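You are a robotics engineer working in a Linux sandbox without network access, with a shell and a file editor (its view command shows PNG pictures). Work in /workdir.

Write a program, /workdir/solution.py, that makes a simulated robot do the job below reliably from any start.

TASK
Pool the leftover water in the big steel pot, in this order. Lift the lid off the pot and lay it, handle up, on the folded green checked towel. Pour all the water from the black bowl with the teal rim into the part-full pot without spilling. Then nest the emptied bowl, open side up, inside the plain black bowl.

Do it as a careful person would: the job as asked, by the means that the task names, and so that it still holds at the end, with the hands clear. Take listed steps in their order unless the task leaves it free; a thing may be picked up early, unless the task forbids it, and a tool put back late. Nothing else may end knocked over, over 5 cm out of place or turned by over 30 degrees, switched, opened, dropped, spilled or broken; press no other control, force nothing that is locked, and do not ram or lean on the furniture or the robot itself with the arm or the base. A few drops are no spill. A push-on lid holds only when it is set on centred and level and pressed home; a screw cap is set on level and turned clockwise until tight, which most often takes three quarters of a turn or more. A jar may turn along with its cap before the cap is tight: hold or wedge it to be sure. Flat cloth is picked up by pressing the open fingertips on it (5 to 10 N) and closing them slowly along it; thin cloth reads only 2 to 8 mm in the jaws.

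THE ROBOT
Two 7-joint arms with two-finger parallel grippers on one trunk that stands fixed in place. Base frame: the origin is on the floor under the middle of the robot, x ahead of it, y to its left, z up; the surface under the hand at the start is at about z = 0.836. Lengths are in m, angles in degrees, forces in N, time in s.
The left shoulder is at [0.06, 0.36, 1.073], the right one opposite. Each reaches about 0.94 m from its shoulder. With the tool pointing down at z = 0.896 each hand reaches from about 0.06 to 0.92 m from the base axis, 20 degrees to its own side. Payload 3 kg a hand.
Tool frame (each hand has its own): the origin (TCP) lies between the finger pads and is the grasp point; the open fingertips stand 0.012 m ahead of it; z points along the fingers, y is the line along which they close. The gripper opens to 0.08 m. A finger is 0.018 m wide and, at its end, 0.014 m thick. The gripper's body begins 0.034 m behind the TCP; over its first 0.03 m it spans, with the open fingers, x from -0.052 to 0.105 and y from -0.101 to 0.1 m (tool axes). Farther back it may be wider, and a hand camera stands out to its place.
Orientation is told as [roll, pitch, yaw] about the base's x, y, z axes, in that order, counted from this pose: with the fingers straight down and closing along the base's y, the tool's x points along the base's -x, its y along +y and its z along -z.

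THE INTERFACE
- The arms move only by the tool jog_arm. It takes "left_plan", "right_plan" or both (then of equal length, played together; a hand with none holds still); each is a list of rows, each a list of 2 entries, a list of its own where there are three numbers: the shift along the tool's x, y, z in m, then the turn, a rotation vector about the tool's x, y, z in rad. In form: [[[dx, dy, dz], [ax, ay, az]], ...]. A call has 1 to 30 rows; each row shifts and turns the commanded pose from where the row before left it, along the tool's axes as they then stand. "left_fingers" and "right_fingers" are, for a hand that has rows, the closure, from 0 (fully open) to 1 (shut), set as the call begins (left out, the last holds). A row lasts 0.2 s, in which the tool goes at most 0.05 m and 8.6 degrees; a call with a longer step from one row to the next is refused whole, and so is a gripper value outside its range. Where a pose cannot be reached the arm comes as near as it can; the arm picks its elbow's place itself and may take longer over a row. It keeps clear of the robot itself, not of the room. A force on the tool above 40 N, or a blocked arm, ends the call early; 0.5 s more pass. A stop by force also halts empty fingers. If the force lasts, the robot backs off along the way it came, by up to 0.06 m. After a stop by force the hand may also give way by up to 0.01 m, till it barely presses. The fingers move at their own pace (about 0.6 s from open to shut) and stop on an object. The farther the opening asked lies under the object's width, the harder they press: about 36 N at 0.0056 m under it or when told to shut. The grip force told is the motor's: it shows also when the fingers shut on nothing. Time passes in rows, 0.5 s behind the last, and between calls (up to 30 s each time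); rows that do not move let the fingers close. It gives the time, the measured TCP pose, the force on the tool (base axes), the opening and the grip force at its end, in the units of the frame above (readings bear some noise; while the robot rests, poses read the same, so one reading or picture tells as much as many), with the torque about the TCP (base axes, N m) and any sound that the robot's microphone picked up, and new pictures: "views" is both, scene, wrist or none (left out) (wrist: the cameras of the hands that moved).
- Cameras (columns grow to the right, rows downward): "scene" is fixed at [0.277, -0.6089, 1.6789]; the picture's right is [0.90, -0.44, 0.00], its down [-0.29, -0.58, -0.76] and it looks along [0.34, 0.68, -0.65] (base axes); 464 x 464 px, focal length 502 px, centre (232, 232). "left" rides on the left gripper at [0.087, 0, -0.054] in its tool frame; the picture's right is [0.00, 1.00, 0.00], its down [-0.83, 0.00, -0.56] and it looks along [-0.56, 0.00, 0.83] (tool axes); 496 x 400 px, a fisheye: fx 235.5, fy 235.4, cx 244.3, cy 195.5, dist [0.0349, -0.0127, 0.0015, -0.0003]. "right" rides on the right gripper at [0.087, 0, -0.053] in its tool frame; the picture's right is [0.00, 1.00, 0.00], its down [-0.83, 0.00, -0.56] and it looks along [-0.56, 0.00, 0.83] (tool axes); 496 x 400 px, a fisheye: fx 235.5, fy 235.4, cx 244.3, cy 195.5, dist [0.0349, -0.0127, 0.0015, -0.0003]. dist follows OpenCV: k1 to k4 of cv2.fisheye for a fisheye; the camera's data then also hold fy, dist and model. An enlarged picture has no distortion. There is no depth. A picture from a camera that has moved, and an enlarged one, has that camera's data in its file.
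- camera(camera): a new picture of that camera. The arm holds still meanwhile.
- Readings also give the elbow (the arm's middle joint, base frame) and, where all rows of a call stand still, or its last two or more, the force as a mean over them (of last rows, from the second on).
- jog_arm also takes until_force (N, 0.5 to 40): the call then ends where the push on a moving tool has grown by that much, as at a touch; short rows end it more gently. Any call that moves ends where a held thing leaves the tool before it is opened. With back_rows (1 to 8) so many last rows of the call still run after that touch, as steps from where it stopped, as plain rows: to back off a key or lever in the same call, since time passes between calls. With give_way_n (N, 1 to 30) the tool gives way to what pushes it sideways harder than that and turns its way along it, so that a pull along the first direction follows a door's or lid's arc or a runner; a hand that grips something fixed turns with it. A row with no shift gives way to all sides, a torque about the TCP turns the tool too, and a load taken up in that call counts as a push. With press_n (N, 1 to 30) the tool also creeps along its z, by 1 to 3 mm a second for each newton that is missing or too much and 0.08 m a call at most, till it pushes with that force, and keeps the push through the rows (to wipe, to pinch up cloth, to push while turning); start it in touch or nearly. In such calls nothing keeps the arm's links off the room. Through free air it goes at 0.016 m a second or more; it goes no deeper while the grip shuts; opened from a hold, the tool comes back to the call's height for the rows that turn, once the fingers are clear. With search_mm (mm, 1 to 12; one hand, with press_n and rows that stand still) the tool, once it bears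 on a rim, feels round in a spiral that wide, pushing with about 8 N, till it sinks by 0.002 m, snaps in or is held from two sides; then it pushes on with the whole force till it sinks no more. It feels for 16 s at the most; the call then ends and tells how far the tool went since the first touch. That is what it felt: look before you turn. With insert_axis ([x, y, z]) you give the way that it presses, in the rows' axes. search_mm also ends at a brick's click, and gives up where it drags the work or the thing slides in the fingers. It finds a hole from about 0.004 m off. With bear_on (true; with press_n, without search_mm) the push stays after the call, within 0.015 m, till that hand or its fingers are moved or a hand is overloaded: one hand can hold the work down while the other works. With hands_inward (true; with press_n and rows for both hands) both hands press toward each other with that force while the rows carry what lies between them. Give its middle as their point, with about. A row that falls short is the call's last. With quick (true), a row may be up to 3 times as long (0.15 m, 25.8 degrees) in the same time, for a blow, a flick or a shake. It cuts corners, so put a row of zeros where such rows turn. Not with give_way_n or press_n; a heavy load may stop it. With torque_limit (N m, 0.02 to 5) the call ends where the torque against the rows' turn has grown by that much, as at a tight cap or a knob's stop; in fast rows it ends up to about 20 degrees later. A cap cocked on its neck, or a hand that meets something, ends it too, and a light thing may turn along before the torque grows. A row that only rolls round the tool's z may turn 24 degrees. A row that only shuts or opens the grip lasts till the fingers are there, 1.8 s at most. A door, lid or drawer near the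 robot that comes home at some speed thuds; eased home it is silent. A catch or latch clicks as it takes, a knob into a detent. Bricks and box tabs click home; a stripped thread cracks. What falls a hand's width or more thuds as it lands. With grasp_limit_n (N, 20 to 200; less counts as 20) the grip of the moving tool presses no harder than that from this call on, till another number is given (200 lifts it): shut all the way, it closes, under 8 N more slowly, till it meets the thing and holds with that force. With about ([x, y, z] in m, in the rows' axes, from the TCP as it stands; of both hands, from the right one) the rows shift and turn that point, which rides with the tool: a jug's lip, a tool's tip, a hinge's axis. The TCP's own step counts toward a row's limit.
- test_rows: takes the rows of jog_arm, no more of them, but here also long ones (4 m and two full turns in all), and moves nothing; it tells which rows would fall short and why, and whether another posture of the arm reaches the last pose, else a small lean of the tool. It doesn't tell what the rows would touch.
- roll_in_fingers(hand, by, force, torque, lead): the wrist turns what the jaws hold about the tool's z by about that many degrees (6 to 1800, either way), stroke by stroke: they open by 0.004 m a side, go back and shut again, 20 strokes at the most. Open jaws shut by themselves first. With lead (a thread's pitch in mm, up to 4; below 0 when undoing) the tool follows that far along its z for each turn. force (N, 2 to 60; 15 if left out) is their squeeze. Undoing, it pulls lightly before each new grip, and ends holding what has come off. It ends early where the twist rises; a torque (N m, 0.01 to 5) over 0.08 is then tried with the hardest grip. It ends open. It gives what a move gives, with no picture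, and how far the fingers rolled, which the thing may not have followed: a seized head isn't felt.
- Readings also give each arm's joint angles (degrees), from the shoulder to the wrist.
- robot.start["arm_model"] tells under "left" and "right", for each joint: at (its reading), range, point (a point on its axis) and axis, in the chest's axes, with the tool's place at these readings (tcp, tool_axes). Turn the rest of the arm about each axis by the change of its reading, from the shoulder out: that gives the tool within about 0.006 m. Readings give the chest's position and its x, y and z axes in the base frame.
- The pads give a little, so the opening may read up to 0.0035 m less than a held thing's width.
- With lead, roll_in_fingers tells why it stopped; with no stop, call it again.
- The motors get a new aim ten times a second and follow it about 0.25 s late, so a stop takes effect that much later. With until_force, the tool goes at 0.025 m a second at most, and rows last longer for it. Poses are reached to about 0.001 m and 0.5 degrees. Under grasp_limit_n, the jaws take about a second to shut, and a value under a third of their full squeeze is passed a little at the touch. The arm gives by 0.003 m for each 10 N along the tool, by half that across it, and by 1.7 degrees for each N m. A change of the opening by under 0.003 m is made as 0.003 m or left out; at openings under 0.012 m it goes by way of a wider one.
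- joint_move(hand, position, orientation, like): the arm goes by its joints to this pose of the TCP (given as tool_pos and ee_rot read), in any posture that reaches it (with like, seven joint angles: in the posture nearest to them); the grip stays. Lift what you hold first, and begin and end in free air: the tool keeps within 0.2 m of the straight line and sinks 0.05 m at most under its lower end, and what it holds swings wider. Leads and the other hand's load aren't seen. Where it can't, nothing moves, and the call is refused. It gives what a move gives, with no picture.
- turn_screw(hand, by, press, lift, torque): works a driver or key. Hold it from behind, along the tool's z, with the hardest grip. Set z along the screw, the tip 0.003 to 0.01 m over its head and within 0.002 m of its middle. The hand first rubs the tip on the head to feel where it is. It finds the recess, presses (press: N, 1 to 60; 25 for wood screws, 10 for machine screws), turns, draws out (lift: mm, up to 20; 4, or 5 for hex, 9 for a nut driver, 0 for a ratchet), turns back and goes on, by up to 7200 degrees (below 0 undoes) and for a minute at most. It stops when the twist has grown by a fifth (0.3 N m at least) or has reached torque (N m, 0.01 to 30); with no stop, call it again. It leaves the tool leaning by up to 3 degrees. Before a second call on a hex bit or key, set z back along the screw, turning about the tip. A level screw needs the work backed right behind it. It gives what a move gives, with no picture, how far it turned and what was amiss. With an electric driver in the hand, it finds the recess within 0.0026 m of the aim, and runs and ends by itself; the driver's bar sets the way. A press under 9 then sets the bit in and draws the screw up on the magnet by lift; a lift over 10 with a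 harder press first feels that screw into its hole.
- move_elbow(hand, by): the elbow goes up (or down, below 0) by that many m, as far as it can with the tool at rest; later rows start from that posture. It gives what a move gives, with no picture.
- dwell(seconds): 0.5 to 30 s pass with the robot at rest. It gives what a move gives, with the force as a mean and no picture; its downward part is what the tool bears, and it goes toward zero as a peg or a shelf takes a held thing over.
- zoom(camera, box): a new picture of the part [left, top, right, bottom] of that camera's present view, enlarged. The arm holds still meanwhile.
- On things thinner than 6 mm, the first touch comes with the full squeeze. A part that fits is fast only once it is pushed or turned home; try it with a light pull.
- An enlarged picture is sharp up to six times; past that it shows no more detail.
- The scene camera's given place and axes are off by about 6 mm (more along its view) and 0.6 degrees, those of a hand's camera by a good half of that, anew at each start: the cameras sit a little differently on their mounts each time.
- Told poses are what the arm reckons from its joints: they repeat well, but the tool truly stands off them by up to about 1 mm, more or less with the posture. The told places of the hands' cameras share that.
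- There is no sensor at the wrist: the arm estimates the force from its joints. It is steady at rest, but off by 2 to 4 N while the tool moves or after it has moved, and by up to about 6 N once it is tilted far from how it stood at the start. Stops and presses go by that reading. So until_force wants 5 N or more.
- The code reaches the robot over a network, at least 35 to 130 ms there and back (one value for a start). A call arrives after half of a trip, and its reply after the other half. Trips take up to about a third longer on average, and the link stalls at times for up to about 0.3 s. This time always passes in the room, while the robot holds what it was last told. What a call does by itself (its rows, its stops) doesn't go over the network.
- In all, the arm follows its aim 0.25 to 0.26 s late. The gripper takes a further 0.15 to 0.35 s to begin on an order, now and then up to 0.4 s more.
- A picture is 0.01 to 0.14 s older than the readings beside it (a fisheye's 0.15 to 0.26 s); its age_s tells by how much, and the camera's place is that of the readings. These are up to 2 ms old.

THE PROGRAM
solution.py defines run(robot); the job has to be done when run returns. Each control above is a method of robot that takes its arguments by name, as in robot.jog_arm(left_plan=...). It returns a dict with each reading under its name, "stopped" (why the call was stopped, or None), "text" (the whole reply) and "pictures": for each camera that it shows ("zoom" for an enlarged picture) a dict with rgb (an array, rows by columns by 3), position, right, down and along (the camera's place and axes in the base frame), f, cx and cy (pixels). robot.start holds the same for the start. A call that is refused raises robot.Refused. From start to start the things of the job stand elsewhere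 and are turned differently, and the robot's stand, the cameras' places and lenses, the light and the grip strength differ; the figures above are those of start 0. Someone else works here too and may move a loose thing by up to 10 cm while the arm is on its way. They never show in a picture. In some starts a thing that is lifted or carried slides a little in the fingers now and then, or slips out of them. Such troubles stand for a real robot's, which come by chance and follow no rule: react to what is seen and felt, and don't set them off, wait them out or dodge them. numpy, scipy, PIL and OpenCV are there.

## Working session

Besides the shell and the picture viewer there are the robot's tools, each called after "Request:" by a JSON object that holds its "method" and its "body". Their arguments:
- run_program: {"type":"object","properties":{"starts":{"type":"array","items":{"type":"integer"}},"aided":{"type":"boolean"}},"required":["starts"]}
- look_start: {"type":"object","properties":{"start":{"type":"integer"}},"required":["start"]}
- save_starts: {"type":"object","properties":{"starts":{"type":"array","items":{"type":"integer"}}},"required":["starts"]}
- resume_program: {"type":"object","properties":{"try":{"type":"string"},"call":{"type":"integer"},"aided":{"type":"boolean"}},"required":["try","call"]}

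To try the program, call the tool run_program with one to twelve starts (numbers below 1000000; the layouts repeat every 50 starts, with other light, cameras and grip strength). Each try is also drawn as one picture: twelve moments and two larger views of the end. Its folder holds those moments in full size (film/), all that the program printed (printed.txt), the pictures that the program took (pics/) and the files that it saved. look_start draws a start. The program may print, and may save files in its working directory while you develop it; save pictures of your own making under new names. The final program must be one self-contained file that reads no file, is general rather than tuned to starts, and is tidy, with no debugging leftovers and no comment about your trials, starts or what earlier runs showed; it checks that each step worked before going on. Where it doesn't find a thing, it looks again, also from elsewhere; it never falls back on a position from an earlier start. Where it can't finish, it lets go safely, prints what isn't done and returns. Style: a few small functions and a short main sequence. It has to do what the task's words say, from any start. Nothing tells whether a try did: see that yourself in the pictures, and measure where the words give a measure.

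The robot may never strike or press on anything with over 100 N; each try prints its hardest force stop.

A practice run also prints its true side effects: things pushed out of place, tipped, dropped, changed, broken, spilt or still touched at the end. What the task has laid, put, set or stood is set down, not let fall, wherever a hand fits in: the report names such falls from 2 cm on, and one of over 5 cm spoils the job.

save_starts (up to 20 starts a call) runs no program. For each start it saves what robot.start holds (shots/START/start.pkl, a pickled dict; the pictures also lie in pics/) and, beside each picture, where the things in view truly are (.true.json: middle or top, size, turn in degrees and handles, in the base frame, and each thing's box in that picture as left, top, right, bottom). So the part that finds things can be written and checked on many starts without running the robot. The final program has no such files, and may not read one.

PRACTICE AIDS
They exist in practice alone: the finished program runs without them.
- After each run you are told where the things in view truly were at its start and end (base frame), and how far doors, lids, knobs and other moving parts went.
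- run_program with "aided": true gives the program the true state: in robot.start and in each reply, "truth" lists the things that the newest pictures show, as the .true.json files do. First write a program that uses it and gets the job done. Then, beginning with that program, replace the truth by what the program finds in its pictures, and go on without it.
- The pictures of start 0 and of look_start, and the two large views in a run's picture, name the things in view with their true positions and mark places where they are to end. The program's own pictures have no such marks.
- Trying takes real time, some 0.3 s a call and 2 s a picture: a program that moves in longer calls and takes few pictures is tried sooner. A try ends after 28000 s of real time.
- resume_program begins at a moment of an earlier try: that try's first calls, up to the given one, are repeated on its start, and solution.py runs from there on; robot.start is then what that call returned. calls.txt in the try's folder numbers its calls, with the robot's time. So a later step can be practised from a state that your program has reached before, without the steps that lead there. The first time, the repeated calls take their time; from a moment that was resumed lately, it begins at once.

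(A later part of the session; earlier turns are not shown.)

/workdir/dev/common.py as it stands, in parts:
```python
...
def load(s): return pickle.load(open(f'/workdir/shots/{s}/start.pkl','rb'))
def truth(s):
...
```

View /workdir/dev/t.png

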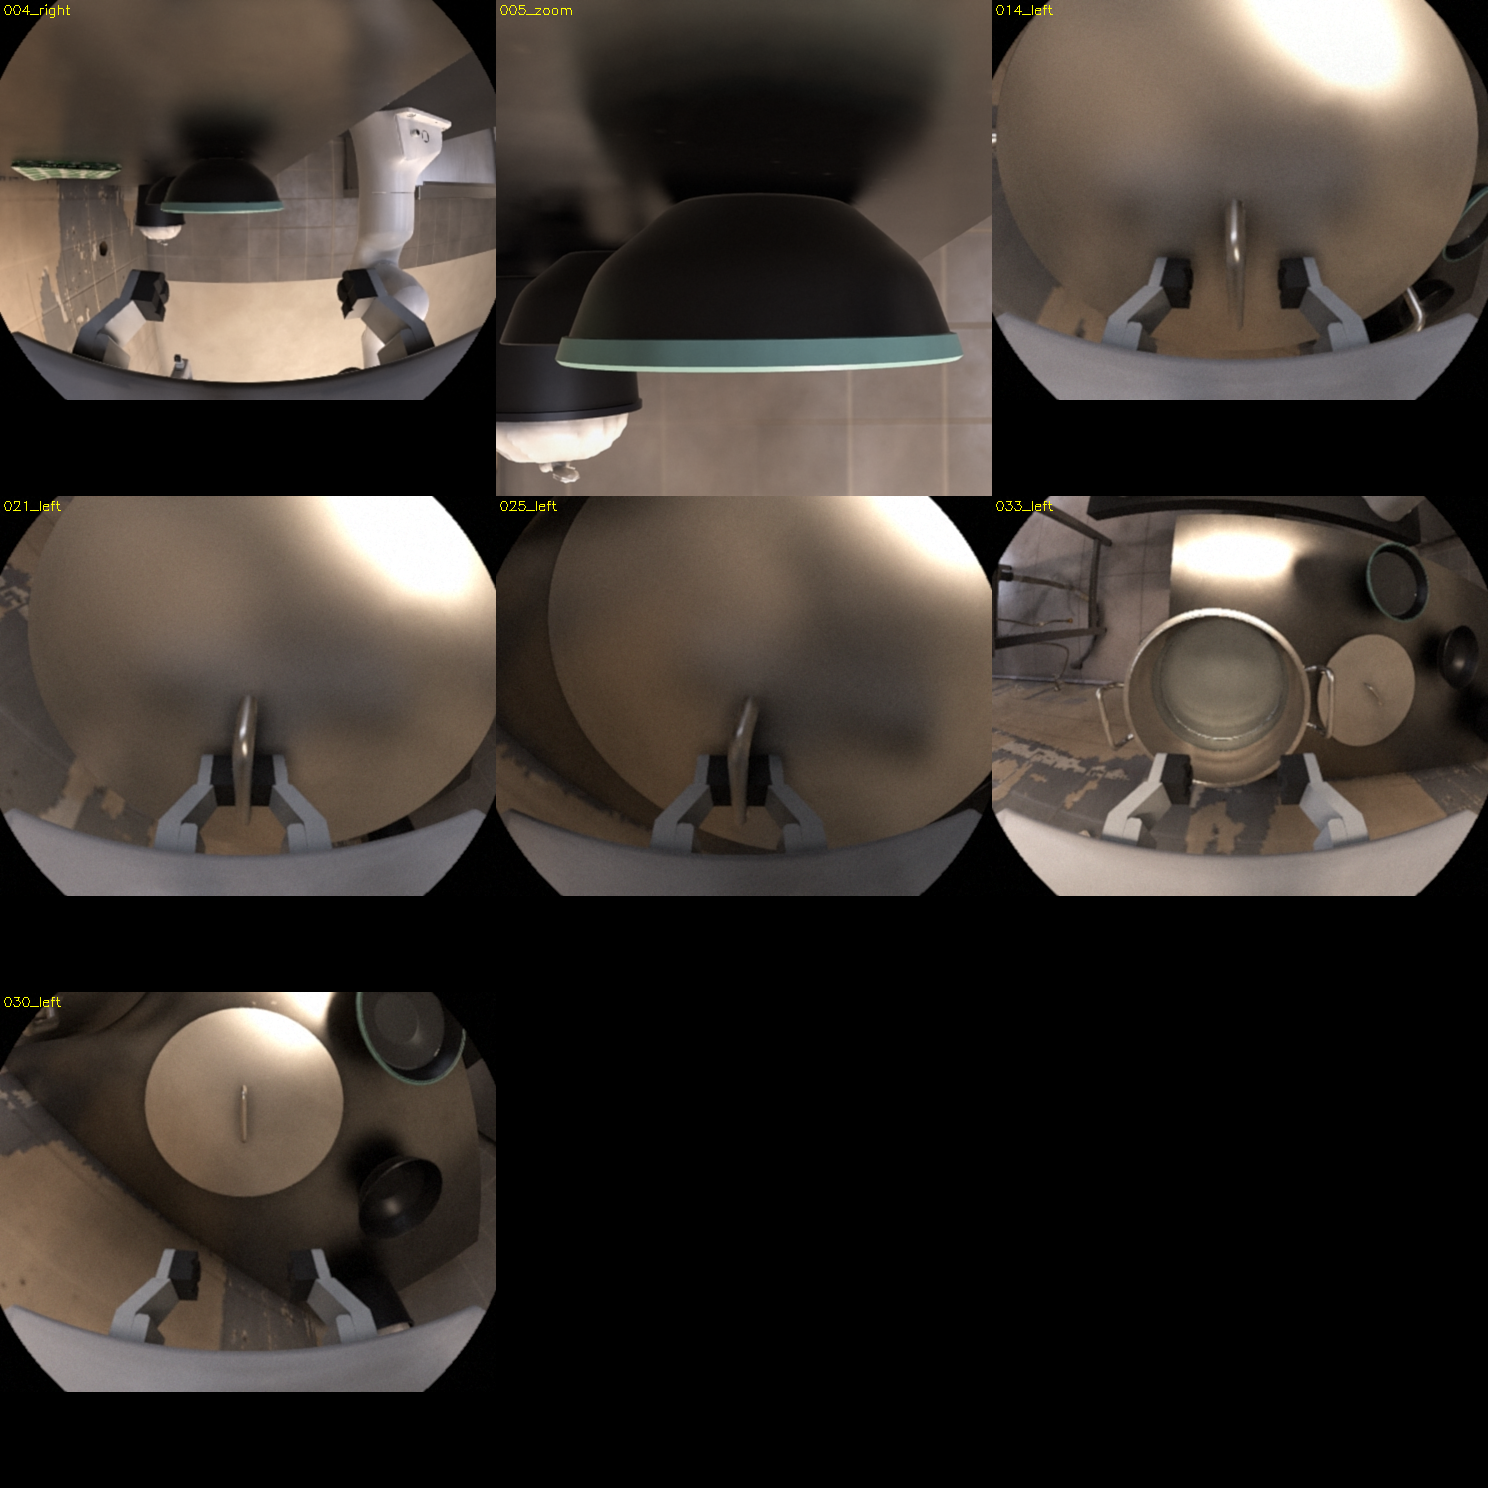

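```bash
cd /workdir; cat > dev/p1_head.py <<'E'
"""Lay the pot's lid on the towel, pour the teal-rimmed bowl into the pot, nest it in the black bowl.

Lengths are in metres and angles in degrees, in the robot's base frame. A "key" is a pose written as
[x, y, z, yaw, tilt_x, tilt_y]; a "grip" is the tool's pose in the frame of what the keys move.
"""
import itertools

import cv2
import numpy as np
from scipy.optimize import least_squares
from scipy.spatial.transform import Rotation

TABLE = 0.836
BOWL_R, BOWL_H, BOWL_FLARE = 0.083, 0.065, 20.0
LID_R, LID_SKIN, LID_BAR = 0.131, 0.005, 0.030     # radius; heights of its edge and handle bar over its foot
POT_R, POT_EARS_R, POT_RIM, POT_TOP = 0.128, 0.165, TABLE + 0.173, TABLE + 0.211
TOWEL_SIDE, TOWEL_TOP = 0.16, TABLE + 0.017
SIDES = ("left", "right")


class Failed(Exception):
    """A step cannot be finished."""


# ---------------------------------------------------------------- poses

def heading(angle):
    return np.array([np.cos(np.radians(angle)), np.sin(np.radians(angle))])


def bearing(vector):
    return np.degrees(np.arctan2(vector[..., 1], vector[..., 0]))


def wrap(angle):
    return (angle + 180) % 360 - 180


def key(xy, z, yaw, tilt=(0, 0)):
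    return np.array([*xy[:2], z, yaw, *tilt], float)


def raised(pose, by):
    return pose + [0, 0, by, 0, 0, 0]


def matrix(keys):
    """4x4 poses of keys: tilted about a level axis, then turned about the vertical."""
    flat = np.reshape(keys, (-1, 6))
    tilt = Rotation.from_rotvec(np.pad(flat[:, 4:], ((0, 0), (0, 1))), degrees=True)
    poses = np.tile(np.eye(4), (len(flat), 1, 1))
    poses[:, :3, :3] = (Rotation.from_euler("z", flat[:, 3:4], degrees=True) * tilt).as_matrix()
    poses[:, :3, 3] = flat[:, :3]
    return poses.reshape(np.shape(keys)[:-1] + (4, 4))


def as_key(pose):
    up = pose[2, :3]
    axis = np.array([up[1], -up[0], 0])
    tilt = axis / (np.linalg.norm(axis) + 1e-12) * np.degrees(np.arccos(np.clip(up[2], -1, 1)))
    level = pose[:3, :3] @ Rotation.from_rotvec(-tilt, degrees=True).as_matrix()
    return np.array([*pose[:3, 3], bearing(level[:, 0]), *tilt[:2]])


FREE = np.diag([-1.0, 1.0, -1.0, 1.0])     # the grip of an empty hand: fingers straight down


def lid_grip(tilt):
    """Tool in the lid's frame (origin under its foot, x along the handle), leaning by `tilt`."""
    return matrix(key((0, 0), LID_BAR - 0.004, 0, tilt)) @ FREE


def bowl_grip(yaw):
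    """Tool in the bowl's frame (origin amid its rim), astride the wall at +x; `yaw` is 90 or -90."""
    wall = matrix(key((BOWL_R - 0.0055, 0), -0.011, 0, (0, BOWL_FLARE)))
    return wall @ matrix(key((0, 0), 0, yaw)) @ FREE

E
cat > dev/p2_arm.py <<'E'

# ---------------------------------------------------------------- arms

# Balls (x, y, z, radius) that cover the hand, its camera and the wrist, in the tool's frame.
HAND_BALLS = np.array(
    [(x, y, z, 0.012) for x in (-0.022, 0.022) for y in (-0.09, -0.045, 0, 0.045, 0.09) for z in (-0.045, -0.09)]
    + [(0.09, 0, -0.06, 0.028), (-0.03, 0, -0.07, 0.03), (0, 0, -0.14, 0.055), (0, 0, -0.2, 0.06), (0, 0, -0.25, 0.06)])


class Arm:
    """One arm: its kinematics for planning, and its moves."""

    def __init__(self, cell, side):
        self.cell, self.side = cell, side
        start = cell.robot.start
        model = start["arm_model"][side]
        self.at, self.range, self.axes = (np.array(model[name]) for name in ("at", "range", "axis"))
        self.points = np.array(model["point"]) + start["chest position"]
        self.tcp, self.tool_axes = np.add(model["tcp"], start["chest position"]), np.array(model["tool_axes"]).T
        self.shoulder = self.points[0]
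        self.outward = np.sign(self.shoulder[1])

    def reading(self, name):
        return np.array(self.cell.readings[f"{self.side}_{name}"])

    def tool(self):
        pose = np.eye(4)
        pose[:3, :3] = Rotation.from_euler("xyz", self.reading("ee_rot"), degrees=True).as_matrix()
        pose[:3, 3] = self.reading("tool_pos")
        return pose @ FREE

    def where(self, grip=FREE):
        return as_key(self.tool() @ np.linalg.inv(grip))

    def chain(self, joints):
        """Joint axes, joint places and tool poses for many sets of joint angles."""
        turn, shift = np.tile(np.eye(3), (len(joints), 1, 1)), np.zeros((len(joints), 3))
        axes, points = [], []
        for axis, point, angle in zip(self.axes, self.points, (joints - self.at).T):
            axes.append(turn @ axis)
            points.append(turn @ point + shift)
            turn = turn @ Rotation.from_rotvec(np.outer(angle, axis), degrees=True).as_matrix()
            shift = points[-1] - turn @ point
        tools = np.tile(np.eye(4), (len(joints), 1, 1))
        tools[:, :3, :3], tools[:, :3, 3] = turn @ self.tool_axes, turn @ self.tcp + shift
        return np.stack(axes, 1), np.stack(points, 1), tools

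    def natural(self, tools):
        """A first guess of the joints, elbow up, for tools that point roughly down."""
        swing = bearing(tools[:, :3, 3] - self.shoulder)
        joints = np.tile([0.0, 0, 0, 110, 0, 70, 0], (len(tools), 1))
        joints[:, 0] = -self.outward * swing
        middle = self.range[6].mean()
        joints[:, 6] = middle + wrap(self.outward * (bearing(-tools[:, :3, 0]) - swing) - middle)
        return joints

    def solve(self, joints, goals, rounds):
        """Damped least-squares inverse kinematics; gives the joints and how far the tools stay off."""
        middle, half = self.range.mean(1), np.ptp(self.range, axis=1) / 2
        for _ in range(rounds):
            axes, points, tools = self.chain(joints)
            twist = Rotation.from_matrix(goals[:, :3, :3] @ tools[:, :3, :3].transpose(0, 2, 1)).as_rotvec()
            miss = np.hstack([goals[:, :3, 3] - tools[:, :3, 3], 0.3 * twist])
            jacobian = np.concatenate([np.cross(axes, tools[:, None, :3, 3] - points), 0.3 * axes], 2)
            ease = -0.15 * ((joints - middle) / half) ** 5 - 0.15 * np.radians(joints) * [0, 0, 1, 0, 0, 0, 0]
            rest = miss - np.einsum("nj,njk->nk", ease, jacobian)
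            pull = np.linalg.solve(jacobian.transpose(0, 2, 1) @ jacobian + 2e-4 * np.eye(6), rest[..., None])
            step = np.degrees(ease + (jacobian @ pull)[..., 0])
            step *= 20 / np.maximum(np.abs(step).max(1, keepdims=True), 20)
            joints = np.clip(joints + step, *self.range.T)
        return joints, np.linalg.norm(miss, axis=1)

    def balls(self, joints):
        """Centres and radii of balls that cover the hand, wrist, forearm and elbow."""
        _, points, tools = self.chain(joints)
        hand = np.einsum("nij,bj->nbi", tools[:, :3, :3], HAND_BALLS[:, :3]) + tools[:, None, :3, 3]
        share = np.linspace(0, 1, 5)[:, None]
        forearm = points[:, None, 3] * share + points[:, None, 5] * (1 - share)
        return np.concatenate([hand, forearm], 1), np.r_[HAND_BALLS[:, 3], 0.09, 0.085, 0.07, 0.07, 0.08]

    def rate(self, tools, skip=()):
        """Rates ways (n, steps, 4, 4) by their least room and joint margin: 1 is ample, under 0 will not do."""
        joints, _ = self.solve(self.natural(tools[:, 0]), tools[:, 0], 20)
        rating = np.full(len(tools), 2.0)
        for goals in tools.transpose(1, 0, 2, 3):
            joints, miss = self.solve(joints, goals, 6)
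            margin = np.minimum(joints - self.range[:, 0], self.range[:, 1] - joints).min(1) / 25
            stretch, wrist = (joints[:, 3] - 33) / 25, (joints[:, 5] - 5) / 25
            room = self.cell.room(*self.balls(joints), self, skip) / 0.025
            rating = np.min([rating, margin, stretch, room, np.maximum(wrist, 0.3), 2.5 - miss / 0.002], axis=0)
        return rating

    def unwound(self, start, goal, grip):
        """Whole turns to add to the goal's yaw so that the last joint stays within its range."""
        swing = bearing(matrix(np.array([start, goal]))[:, :3] @ grip[:, 3] - self.shoulder)
        wrist = self.reading("joint angles")[6] + self.outward * (goal[3] - start[3] - wrap(swing[1] - swing[0]))
        return -self.outward * 360 * np.round((wrist - self.range[6].mean()) / 360)

    def jog(self, rows, **options):
        return self.cell.call("jog_arm", **{f"{self.side}_plan": rows}, **options)

    def move(self, keys, grip=FREE, speed=0.2, spin=35.0, **options):
        """Goes through the keys in one smooth stroke at about that top speed; gives why it stopped, or None."""
        keys = np.vstack([self.where(grip), keys])
        turn = keys[1, 3] - keys[0, 3]
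        keys[1:, 3] += wrap(turn) - turn if abs(wrap(turn)) < 30 else self.unwound(keys[0], keys[1], grip)
        dense = np.vstack([np.linspace(a, b, 10, endpoint=False) for a, b in zip(keys, keys[1:])] + [keys[-1]])
        steps = np.linalg.inv(matrix(dense[:-1]) @ grip) @ matrix(dense[1:]) @ grip
        angles = np.degrees(Rotation.from_matrix(steps[:, :3, :3]).magnitude())
        clock = np.r_[0, np.cumsum(np.maximum(np.linalg.norm(steps[:, :3, 3], axis=1) / speed, angles / spin) + 1e-9)]
        strokes = int(np.ceil(clock[-1] / 3.8))
        share = np.linspace(0, 1, max(2, int(np.ceil(7.5 * clock[-1] / strokes))) + 1)
        for stroke in range(strokes):
            times = (stroke + share ** 2 * (3 - 2 * share)) * clock[-1] / strokes
            tools = matrix(np.stack([np.interp(times, clock, column) for column in dense.T], 1)) @ grip
            steps = np.linalg.inv(tools[:-1]) @ tools[1:]
            rows = np.stack([steps[:, :3, 3], Rotation.from_matrix(steps[:, :3, :3]).as_rotvec()], 1)
            stopped = self.jog(rows.tolist(), **options)["stopped"]
            if stopped:
                return stopped
        return None

    def fingers(self, width):
        """Opens or shuts the jaws, and gives their opening."""
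        self.jog([[[0, 0, 0], [0, 0, 0]]], **{f"{self.side}_fingers": 1 - width / 0.08})
        return float(self.reading("width"))

E
cat > dev/x_aided.py <<'E'

class Cell:
    def __init__(self, robot):
        self.robot, self.readings = robot, dict(robot.start)
        self.arms = [Arm(self, side) for side in SIDES]
        self.things = {}
        self.wall = None
    def call(self, name, **arguments):
        reply = getattr(self.robot, name)(**arguments)
        self.readings.update(reply)
        return reply
    def other(self, arm):
        return self.arms[arm is self.arms[0]]
    def room(self, centres, radii, arm, skip=()):
        gaps = [centres[..., 2] - TABLE, self.wall[1] - centres[..., :2] @ self.wall[0]]
        shapes = {"pot": (POT_EARS_R, POT_TOP), "teal": (BOWL_R, TABLE + BOWL_H), "black": (BOWL_R, TABLE + BOWL_H), "laid": (0.04, TOWEL_TOP + 0.034)}
        posts = [(self.things[n], *shapes[n]) for n in shapes if n in self.things and n not in skip]
        for xy, radius, top in posts:
            out, over = np.linalg.norm(centres[..., :2] - xy, axis=-1) - radius, centres[..., 2] - top
            gaps.append(np.hypot(np.maximum(out, 0), np.maximum(over, 0)) + np.minimum(np.maximum(out, over), 0))
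        gaps = np.min(gaps, axis=0) - radii
        for a in self.arms:
            own = np.hypot(np.linalg.norm(centres[..., :2] - a.shoulder[:2], axis=-1), np.maximum(centres[..., 2] - a.shoulder[2], 0))
            gaps = np.minimum(gaps, own - 0.11 - radii)
        return gaps.min(-1)

def best(arm, ways, grip, skip=(), cost=0):
    ways = np.array(ways)
    rating = arm.rate(matrix(ways) @ grip, skip)
    pick = np.argmax(np.minimum(rating, 1) + 0.1 * rating - cost)
    return rating[pick], ways[pick]

CARRY = POT_TOP + BOWL_H + 0.025

def pour_way(pot, yaw, side):
    """keys of the bowl from level to emptied, tipping toward `side` degrees from the grip"""
    toward = heading(yaw + side)
    lip = pot - 0.02 * toward
    keys = []
    for tilt in np.linspace(0, 100, 11):
        z = CARRY - 0.045 * min(tilt / 60, 1)
        keys.append(key(lip - toward * BOWL_R * heading(tilt)[0], z + BOWL_R * heading(tilt)[1], yaw, tilt * heading(side + 90)))
    return keys

def plan_bowl(cell, arm, flip):
    grip = bowl_grip(flip); t = cell.things
    yaws = np.arange(-180, 180, 15)
    col = lambda xy, z0: [[key(xy, z, yaw) for z in np.linspace(CARRY, z0, 4)] for yaw in yaws]
    take = best(arm, col(t["teal"], TABLE + BOWL_H), grip, ("teal",))
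    pour = best(arm, [pour_way(t["pot"], yaw, side) for yaw in yaws for side in (-90, -120, -150, 180, 150, 120, 90)], grip, ("teal",))
    nest = best(arm, col(t["black"], TABLE + BOWL_H + 0.02), grip, ("teal", "black"))
    return take, pour, nest
E
cat > dev/t_plan.py <<'E'
import sys,time; sys.path.insert(0,'/workdir/dev')
from common import *
exec(open('/workdir/dev/p1_head.py').read()+open('/workdir/dev/p2_arm.py').read()+open('/workdir/dev/x_aided.py').read())
class R: pass
for s in range(0,40):
    r=R(); r.start=load(s); T=truth(s); c=Cell(r)
    c.things={k:T[k][:2] for k in ('pot','teal','black')}; c.things['laid']=T['towel'][:2]
    n=heading(T['pot_yaw']+82); c.wall=(n,n@T['pot'][:2]+0.235)
    t0=time.time(); o=''
    for arm in c.arms[:1]:
        for flip in (90,-90):
            a,b,d=plan_bowl(c,arm,flip)
            o+=f' | {arm.side[0]}{flip:4d} take {a[0]:5.2f} {a[1][0,3]:4.0f} pour {b[0]:5.2f} {b[1][0,3]:4.0f} {wrap(bearing(b[1][-1,4:])-90):4.0f} nest {d[0]:5.2f} {d[1][0,3]:4.0f}'
    print(s,o,round(time.time()-t0,1))
E
python3 dev/t_plan.py
```

```text
0  | l  90 take  1.18  -30 pour  1.93 -165 -150 nest  2.00  -30 | l -90 take  1.18  -30 pour  1.90   90  150 nest  2.00  -30 0.6
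1  | l  90 take  1.41  -75 pour  1.89  105  120 nest  0.81    0 | l -90 take  1.41  -75 pour  1.82   75  150 nest  0.81    0 0.6
2  | l  90 take  1.03  -90 pour  2.00 -165 -150 nest  2.00  -15 | l -90 take  1.40  -15 pour  2.00   75  150 nest  2.00  -15 0.7
3  | l  90 take  1.87  -90 pour  2.00 -165 -150 nest  2.00  -45 | l -90 take  1.50 -120 pour  2.00   75  150 nest  2.00  -45 0.7
4  | l  90 take  1.07 -105 pour  2.00 -165 -150 nest  0.87   15 | l -90 take  1.92  -15 pour  2.00   75  150 nest  0.87   15 0.7
5  | l  90 take  1.84  -90 pour  1.99  105  120 nest  0.93  -30 | l -90 take  1.41 -150 pour  1.51  105  120 nest  0.93  -30 0.6
6  | l  90 take  1.68  -90 pour  1.93 -165 -150 nest  1.09   15 | l -90 take  1.27 -120 pour  1.90   90  150 nest  1.09   15 0.6
7  | l  90 take  1.85  -90 pour  2.00 -165 -150 nest  0.64    0 | l -90 take  1.48 -120 pour  2.00   75  150 nest  0.64    0 0.4
8  | l  90 take  0.80  -15 pour  2.00 -165 -150 nest  1.48   15 | l -90 take  0.80  -15 pour  2.00   75  150 nest  1.58   30 0.6
9  | l  90 take  1.00  -90 pour  2.00 -165 -150 nest  1.12    0 | l -90 take  1.03    0 pour  2.00   75  150 nest  1.11    0 0.5
10  | l  90 take  1.13  -30 pour  2.00 -165 -150 nest  1.69    0 | l -90 take  1.13  -15 pour  2.00   75  150 nest  1.78   30 0.5
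11  | l  90 take  1.33 -150 pour  1.82  135   90 nest  1.90 -105 | l -90 take  2.00   30 pour  1.39  120  -90 nest  1.90   90 0.7
12  | l  90 take  1.72  -90 pour  1.99  165 -120 nest  1.22  -15 | l -90 take  1.71    0 pour  1.65  120  -90 nest  1.22  -15 0.7
13  | l  90 take  2.00 -105 pour  1.99  165 -120 nest  0.89    0 | l -90 take  1.81 -120 pour  1.65  120  -90 nest  0.89    0 0.7
14  | l  90 take  1.25  -75 pour  1.89  105  120 nest  1.12    0 | l -90 take  1.30  -30 pour  1.82   75  150 nest  1.12    0 0.7
15  | l  90 take  1.02 -105 pour  2.00 -165 -150 nest  1.07   30 | l -90 take  1.75  -15 pour  2.00   75  150 nest  1.07   30 0.7
16  | l  90 take  1.27  -30 pour  2.00 -165 -150 nest  1.60   15 | l -90 take  1.28  -15 pour  2.00   75  150 nest  1.68   45 0.7
17  | l  90 take  2.00 -120 pour  1.89  165 -120 nest  1.06   15 | l -90 take  1.83 -120 pour  1.59  120  -90 nest  1.06   15 0.6
18  | l  90 take  1.40  -90 pour  2.00 -165 -150 nest  1.49  -30 | l -90 take  1.03 -120 pour  2.00   75  150 nest  1.55    0 0.6
19  | l  90 take  1.22  -60 pour  1.89  105  120 nest  1.64  -15 | l -90 take  1.32  -30 pour  1.82   75  150 nest  1.81    0 0.6
20  | l  90 take  1.28  -45 pour  1.89  105  120 nest  1.26   15 | l -90 take  1.31  -30 pour  1.82   75  150 nest  1.26   15 0.6
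21  | l  90 take  1.34 -105 pour  2.00 -165 -150 nest  1.34    0 | l -90 take  1.28   15 pour  2.00   75  150 nest  1.38   15 0.6
22  | l  90 take  1.59  -75 pour  1.99  105  120 nest  0.95  -15 | l -90 take  1.59  -75 pour  1.51  105  120 nest  0.94  -15 0.6
23  | l  90 take  1.15  -90 pour  2.00 -165 -150 nest  1.11   30 | l -90 take  1.16    0 pour  2.00   75  150 nest  1.11   45 0.6
24  | l  90 take  2.00 -105 pour  1.89  105  120 nest  0.85  -30 | l -90 take  1.66 -150 pour  1.82   75  150 nest  0.85  -30 0.6
25  | l  90 take  1.96 -105 pour  1.44  120   90 nest  1.22  -45 | l -90 take  1.64   30 pour  1.19  120  -90 nest  1.22  -45 0.8
26  | l  90 take  1.34 -105 pour  2.00 -165 -150 nest  1.23   30 | l -90 take  1.28   15 pour  2.00   75  150 nest  1.23   30 0.7
27  | l  90 take  1.51  -30 pour  1.93 -165 -150 nest  2.00  -45 | l -90 take  1.65  -15 pour  1.90   90  150 nest  2.00  -45 0.8
28  | l  90 take  2.00  -90 pour  1.89  165 -120 nest  1.84  -45 | l -90 take  1.61 -120 pour  1.59  120  -90 nest  2.00   15 0.7
29  | l  90 take  1.55  -90 pour  2.00 -165 -150 nest  1.44   15 | l -90 take  1.19 -120 pour  2.00   75  150 nest  1.53   45 0.7
30  | l  90 take  1.15  -90 pour  1.89  165 -120 nest  2.00  -45 | l -90 take  1.59  -15 pour  1.59  120  -90 nest  2.00  -45 0.5
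31  | l  90 take  1.25  -90 pour  2.00 -165 -150 nest  1.63  -15 | l -90 take  1.18    0 pour  2.00   75  150 nest  1.77   15 0.5
32  | l  90 take  1.65  -45 pour  2.00 -165 -150 nest  1.68  -15 | l -90 take  1.80  -15 pour  2.00   75  150 nest  1.84   15 0.5
33  | l  90 take  1.63 -120 pour  1.99  165 -120 nest  1.40  -30 | l -90 take  1.63 -120 pour  1.65  120  -90 nest  1.46    0 0.4
34  | l  90 take  0.96  -90 pour  2.00 -165 -150 nest  1.68    0 | l -90 take  1.08    0 pour  2.00   75  150 nest  1.78   30 0.5
35  | l  90 take  2.00 -105 pour  1.89  165 -120 nest  1.39   15 | l -90 take  1.71 -135 pour  1.59  120  -90 nest  1.42   30 0.6
36  | l  90 take  2.00 -105 pour  2.00 -165 -150 nest  1.13    0 | l -90 take  1.91 -120 pour  2.00   75  150 nest  1.13    0 0.5
37  | l  90 take  1.20  -75 pour  2.00 -165 -150 nest  1.56  -15 | l -90 take  1.20  -75 pour  2.00   75  150 nest  1.69   15 0.4
38  | l  90 take  1.88  -90 pour  1.89  105  120 nest  0.84   15 | l -90 take  1.51 -120 pour  1.82   75  150 nest  0.84   15 0.5
39  | l  90 take  1.01  -15 pour  2.00 -165 -150 nest  1.44   30 | l -90 take  1.30  -15 pour  2.00   75  150 nest  1.51   45 0.6
```

```bash
cd /workdir; python3 - <<'E'
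s=open('dev/p2_arm.py').read()
s=s.replace('''        """Rates ways (n, steps, 4, 4) by their least room and joint margin: 1 is ample, under 0 will not do."""
        joints, _ = self.solve(self.natural(tools[:, 0]), tools[:, 0], 20)
''','''        """Rates ways (n, steps, 4, 4) by their least room and joint margin (1 is ample, under 0 will not do);
        also gives how far the joints have to turn to get to each."""
        joints, _ = self.solve(self.natural(tools[:, 0]), tools[:, 0], 20)
        travel = np.linalg.norm(joints - self.reading("joint angles"), axis=1)
''').replace("        return rating\n","        return rating, travel\n")
open('dev/p2_arm.py','w').write(s)
s=open('dev/x_aided.py').read()
s=s.replace("rating = arm.rate(","rating, travel = arm.rate(").replace("+ 0.1 * rating - cost","+ 0.1 * rating - cost - travel / 500")
open('dev/x_aided.py','w').write(s)
E
cat > dev/x_run.py <<'E'

def show(arm, tag):
    r = arm.cell.readings; h = arm.side
    print(tag, h[0], 't', r['clock'], 'p', r[h+'_tool_pos'], r[h+'_ee_rot'], 'F', r[h+'_force'], 'M', r[h+'_moment'], 'w', r[h+'_width'], 'g', r[h+'_grip_force'], 'q', np.round(r[h+'_joint angles']).astype(int).tolist(), (r['stopped'] or '')[:90], [l for l in r['text'].split('\n') if 'sound' in l or 'short' in l])

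def absorb(cell, tag, truth):
    t = cell.things; out = []
    for o in truth:
        if o['name'] == 'black bowl': t['black'] = np.array(o['top'][:2])
    for o in truth:
        if 'centre' not in o: continue
        c = np.array(o['centre']); n = o['name']
        if n == 'pot lid': t['lid'] = np.array([*c[:2], o['foot_top_z'][0], o['yaw']])
        elif n == 'stock pot':
            t['pot'] = c[:2]
            if cell.wall is None:
                nn = heading(o['yaw'] + 82); cell.wall = (nn, nn @ c[:2] + 0.235)
        elif n == 'folded tea towel': t['towel'] = c[:2]
        elif np.linalg.norm(c[:2] - t.get('black', 9)) > 0.003 or c[2] > 0.872: t['teal'] = c[:2]
        out.append(f"{n.split()[-1]} {o['centre']} y{o['yaw']:.0f} t{o['tilt']}")
    print('   TRUTH', tag, cell.readings['clock'], '; '.join(out))

def look(cell, tag, cams=('scene',)):
    for c in cams:
        absorb(cell, tag + ' ' + c, cell.call('camera', camera=c)['truth'])

def lid_spot(cell):
    t = cell.things
    g = np.stack(np.meshgrid(*[np.arange(-0.07, 0.071, 0.002)] * 2), -1).reshape(-1, 2)
    spots = t['towel'] + g
    gap = np.min([cell.wall[1] - spots @ cell.wall[0]] + [np.linalg.norm(spots - t[n], axis=1) - r for n, r in (('pot', POT_EARS_R), ('teal', BOWL_R), ('black', BOWL_R))], axis=0) - LID_R
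    return spots[np.argmin(np.linalg.norm(g, axis=1) + 10 * np.maximum(0.012 - gap, 0))]

def park(arm):
    arm.move([key(arm.shoulder[:2] + 0.36 * heading(45 * arm.outward), 1.33, 0)], speed=0.22, spin=40)

def run(robot):
    cell = Cell(robot); t = cell.things
    absorb(cell, 'start', robot.start['truth'])
    lid = t['lid']; spot = lid_spot(cell); high = POT_TOP + 0.03
    plans = []
    for arm in cell.arms:
        for flip in (0, 180):
            for tilt in [(0, 0), (0, 15), (0, -15), (0, -30), (15, 0), (-15, 0), (30, 0), (-30, 0)]:
                grip = lid_grip(tilt)
                a = best(arm, [[key(lid, z, lid[3] + flip) for z in (high, lid[2])]], grip, ('pot',))
                b = best(arm, [[key(spot, z, y) for z in (high, 0.95, TOWEL_TOP)] for y in np.arange(-180, 180, 15)], grip)
                plans.append((min(a[0], b[0], 1) - np.hypot(*tilt) / 40 - 0.05 * (arm.side == 'right') - abs(wrap(lid[3] + flip)) / 1000, arm, tilt, a, b))
    score, arm, tilt, a, b = max(plans, key=lambda p: p[0]); grip = lid_grip(tilt)
    print('lid plan', arm.side, tilt, score, a[0], b[0], a[1][0], b[1][0])
    park(cell.other(arm)); show(cell.other(arm), 'park')
    look(cell, 'parked')
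    arm.move([raised(a[1][0], 0.03)], grip); show(arm, 'hover')
    arm.fingers(0.04)
    look(cell, 'hover', (arm.side, 'scene'))
    arm.move([a[1][1]], grip, speed=0.08); show(arm, 'at')
    arm.fingers(0); show(arm, 'shut')
    arm.move([raised(a[1][1], 0.02)], grip, speed=0.03); show(arm, 'lift')
    arm.move([a[1][0]], grip, speed=0.06); show(arm, 'lift')
    look(cell, 'lifted', (arm.side, 'scene'))
    spot = lid_spot(cell)
    arm.move([key(spot, high, b[1][0][3])], grip, speed=0.12); show(arm, 'over')
    look(cell, 'over', (arm.side, 'scene'))
    spot = lid_spot(cell)
    arm.move([key(spot, high - 0.01, b[1][0][3]), key(spot, TOWEL_TOP + 0.02, b[1][0][3])], grip, speed=0.1); show(arm, 'low')
    look(cell, 'low', (arm.side, 'scene'))
    arm.move([key(spot, TOWEL_TOP - 0.006, b[1][0][3])], grip, speed=0.02, until_force=7); show(arm, 'down')
    arm.fingers(0.04)
    arm.move([key(spot, high + 0.05, b[1][0][3])], grip); show(arm, 'up')
    t['laid'] = spot
    look(cell, 'laid', (arm.side, 'scene'))
    if arm.side == 'right': park(arm)
    arm = cell.arms[0]
    plans = [(flip, plan_bowl(cell, arm, flip)) for flip in (90, -90)]
    flip, (take, pour, nest) = max(plans, key=lambda p: min(x[0] for x in p[1])); grip = bowl_grip(flip)
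    yaw = take[1][0][3]; rim = TABLE + BOWL_H
    print('bowl plan', flip, take[0], yaw, pour[0], nest[0])
    arm.move([key(t['teal'], CARRY, yaw)], grip); show(arm, 'high')
    arm.fingers(0.04)
    look(cell, 'high', (arm.side, 'scene'))
    arm.move([key(t['teal'], rim + 0.06, yaw)], grip); show(arm, 'hover')
    look(cell, 'hover', (arm.side, 'scene'))
    arm.move([key(t['teal'] + 0.01 * heading(yaw), rim + 0.03, yaw), key(t['teal'], rim, yaw)], grip, speed=0.06); show(arm, 'at')
    look(cell, 'at', (arm.side,))
    arm.fingers(0); show(arm, 'shut')
    look(cell, 'shut', (arm.side,))
    arm.move([key(t['teal'], rim + 0.02, yaw)], grip, speed=0.02); show(arm, 'lift')
    look(cell, 'lift', (arm.side,))
    arm.move([key(t['teal'], CARRY, yaw)], grip, speed=0.08); show(arm, 'lift')
    look(cell, 'lifted', (arm.side, 'scene'))
    _, pour, _ = plan_bowl(cell, arm, flip); way = pour[1]
    print('pour', pour[0], way[0], way[-1])
    arm.move([way[0]], grip, speed=0.08, spin=18); show(arm, 'over pot')
    look(cell, 'over pot', (arm.side, 'scene'))
    arm.move(way[1:5], grip, speed=0.05, spin=11); show(arm, 'pour40')
    look(cell, 'pour', (arm.side, 'scene'))
    arm.move(way[5:], grip, speed=0.05, spin=16); show(arm, 'pour100')
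    cell.call('dwell', seconds=2)
    look(cell, 'poured', (arm.side, 'scene'))
    arm.move(way[-2::-1], grip); show(arm, 'level')
    _, _, nest = plan_bowl(cell, arm, flip); yaw = nest[1][0][3]
    arm.move([key(t['black'], CARRY, yaw)], grip); show(arm, 'over black')
    look(cell, 'over black', (arm.side, 'scene'))
    arm.move([key(t['black'], rim + 0.08, yaw)], grip); show(arm, 'low')
    look(cell, 'low', (arm.side, 'scene'))
    arm.move([key(t['black'], rim + 0.045, yaw)], grip, speed=0.05); show(arm, 'lower')
    arm.move([key(t['black'], rim + 0.005, yaw)], grip, speed=0.015, until_force=6); show(arm, 'down'); print(arm.where(grip))
    look(cell, 'down', (arm.side, 'scene'))
    arm.fingers(0.03); show(arm, 'open')
    look(cell, 'open', (arm.side,))
    arm.move([key(t['black'] + 0.012 * heading(yaw), rim + 0.06, yaw), key(t['black'], CARRY, yaw)], grip); show(arm, 'up')
    look(cell, 'end', (arm.side, 'scene'))
E
cat dev/p1_head.py dev/p2_arm.py dev/x_aided.py dev/x_run.py > solution.py
```

```text
(no output)
```

Request:
{"method": "run_program", "body": {"starts": [0], "aided": true}}

```text
start 0: the program ran to its end; ended at 98 s after 66 calls; force stops 0; side effects: none; picture: runs/005_start0/film.png
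truly, at the start (base frame, m): pot lid middle [0.612, -0.068, 1.026], turned -130.0 degrees; folded tea towel middle [0.613, 0.269, 0.844], turned 51.0 degrees; plastic bowl middle [0.363, 0.285, 0.869], turned 5.0 degrees; stock pot middle [0.612, -0.068, 0.942], turned -82.0 degrees; black bowl top [0.493, 0.526, 0.84], turned -26.0 degrees
truly, at the end (base frame, m): pot lid middle [0.613, 0.269, 0.87], turned 165.0 degrees; plastic bowl middle [0.494, 0.526, 0.877], turned 63.0 degrees; stock pot middle [0.612, -0.068, 0.942], turned -82.0 degrees; black bowl top [0.494, 0.526, 0.84], turned -27.0 degrees; plastic bowl middle [0.494, 0.526, 0.869], turned -27.0 degrees; rag bag middle [0.67, 0.87, 0.962], turned -70.0 degrees; black tub middle [0.67, 0.87, 0.915], turned -90.0 degrees
82 t0; bowl [0.493, 0.526, 0.869] y-26 t0; bag [0.67, 0.87, 0.962] y-70 t0; tub [0.67, 0.87, 0.915] y-90 t0
   TRUTH low scene 88.8 lid [0.613, 0.269, 0.87] y165 t0; towel [0.613, 0.269, 0.844] y51 t0; bowl [0.492, 0.528, 0.947] y64 t1; pot [0.612, -0.068, 0.942] y-82 t0; bowl [0.493, 0.526, 0.869] y-26 t0; bag [0.67, 0.87, 0.962] y-70 t0; tub [0.67, 0.87, 0.915] y-90 t0
lower l t 90.7 p [0.5129, 0.6008, 0.9349] [-19.9, 0.2, -15.2] F [-0.1, -0.9, -0.4] M [0.17, -0.11, -0.09] w 0.0028 g 35.9 q [-27, 12, -5, 122, 16, 62, -57]  []
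down l t 94.1 p [0.5135, 0.6013, 0.9103] [-20.1, -0.1, -14.8] F [-0.6, -1.1, 1.0] M [0.13, -0.15, -0.01] w 0.0028 g 35.9 q [-27, 15, -5, 123, 18, 59, -58] stopped in row 14 (left hand): the force on the tool changed by as much as was asked; the  []
[ 0.4936891   0.52639483  0.92143523 75.19991273 -0.10000005  0.0999999 ]
   TRUTH down left 94.1 lid [0.613, 0.269, 0.87] y165 t0; towel [0.613, 0.269, 0.844] y51 t0; bowl [0.493, 0.528, 0.887] y64 t1; pot [0.612, -0.068, 0.942] y-82 t0; bowl [0.493, 0.524, 0.871] y-26 t5; tub [0.67, 0.87, 0.915] y-90 t0; bag [0.67, 0.87, 0.962] y-70 t0
   TRUTH down scene 94.1 lid [0.613, 0.269, 0.87] y165 t0; towel [0.613, 0.269, 0.844] y51 t0; bowl [0.493, 0.528, 0.887] y64 t1; pot [0.612, -0.068, 0.942] y-82 t0; bowl [0.493, 0.524, 0.871] y-26 t5; tub [0.67, 0.87, 0.915] y-90 t0; bag [0.67, 0.87, 0.962] y-70 t0
open l t 95.4 p [0.5127, 0.6006, 0.9109] [-20.1, -0.1, -14.8] F [-0.3, -0.7, 1.4] M [0.04, -0.23, -0.02] w 0.0298 g 0.1 q [-27, 15, -5, 123, 18, 59, -58]  []
   TRUTH open left 95.4 lid [0.613, 0.269, 0.87] y165 t0; towel [0.613, 0.269, 0.844] y51 t0; bowl [0.494, 0.536, 0.887] y64 t4; pot [0.612, -0.068, 0.942] y-82 t0; bowl [0.494, 0.532, 0.874] y-26 t9; tub [0.67, 0.87, 0.915] y-90 t0; bag [0.67, 0.87, 0.962] y-70 t0
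up l t 97.9 p [0.5128, 0.6026, 1.1246] [-20.0, -0.1, -14.8] F [0.9, -0.4, 0.2] M [-0.14, -0.06, -0.24] w 0.0298 g 0.1 q [-27, 1, -6, 108, 13, 87, -51]  []
   TRUTH end left 97.9 lid [0.613, 0.269, 0.87] y165 t0; towel [0.613, 0.269, 0.844] y51 t0; bowl [0.494, 0.526, 0.877] y63 t0; pot [0.612, -0.068, 0.942] y-82 t0; bowl [0.494, 0.526, 0.869] y-27 t0; bag [0.67, 0.87, 0.962] y-70 t0; tub [0.67, 0.87, 0.915] y-90 t0
   TRUTH end scene 97.9 lid [0.613, 0.269, 0.87] y165 t0; towel [0.613, 0.269, 0.844] y51 t0; bowl [0.494, 0.526, 0.877] y63 t0; pot [0.612, -0.068, 0.942] y-82 t0; bowl [0.494, 0.526, 0.869] y-27 t0; bag [0.67, 0.87, 0.962] y-70 t0; tub [0.67, 0.87, 0.915] y-90 t0
```

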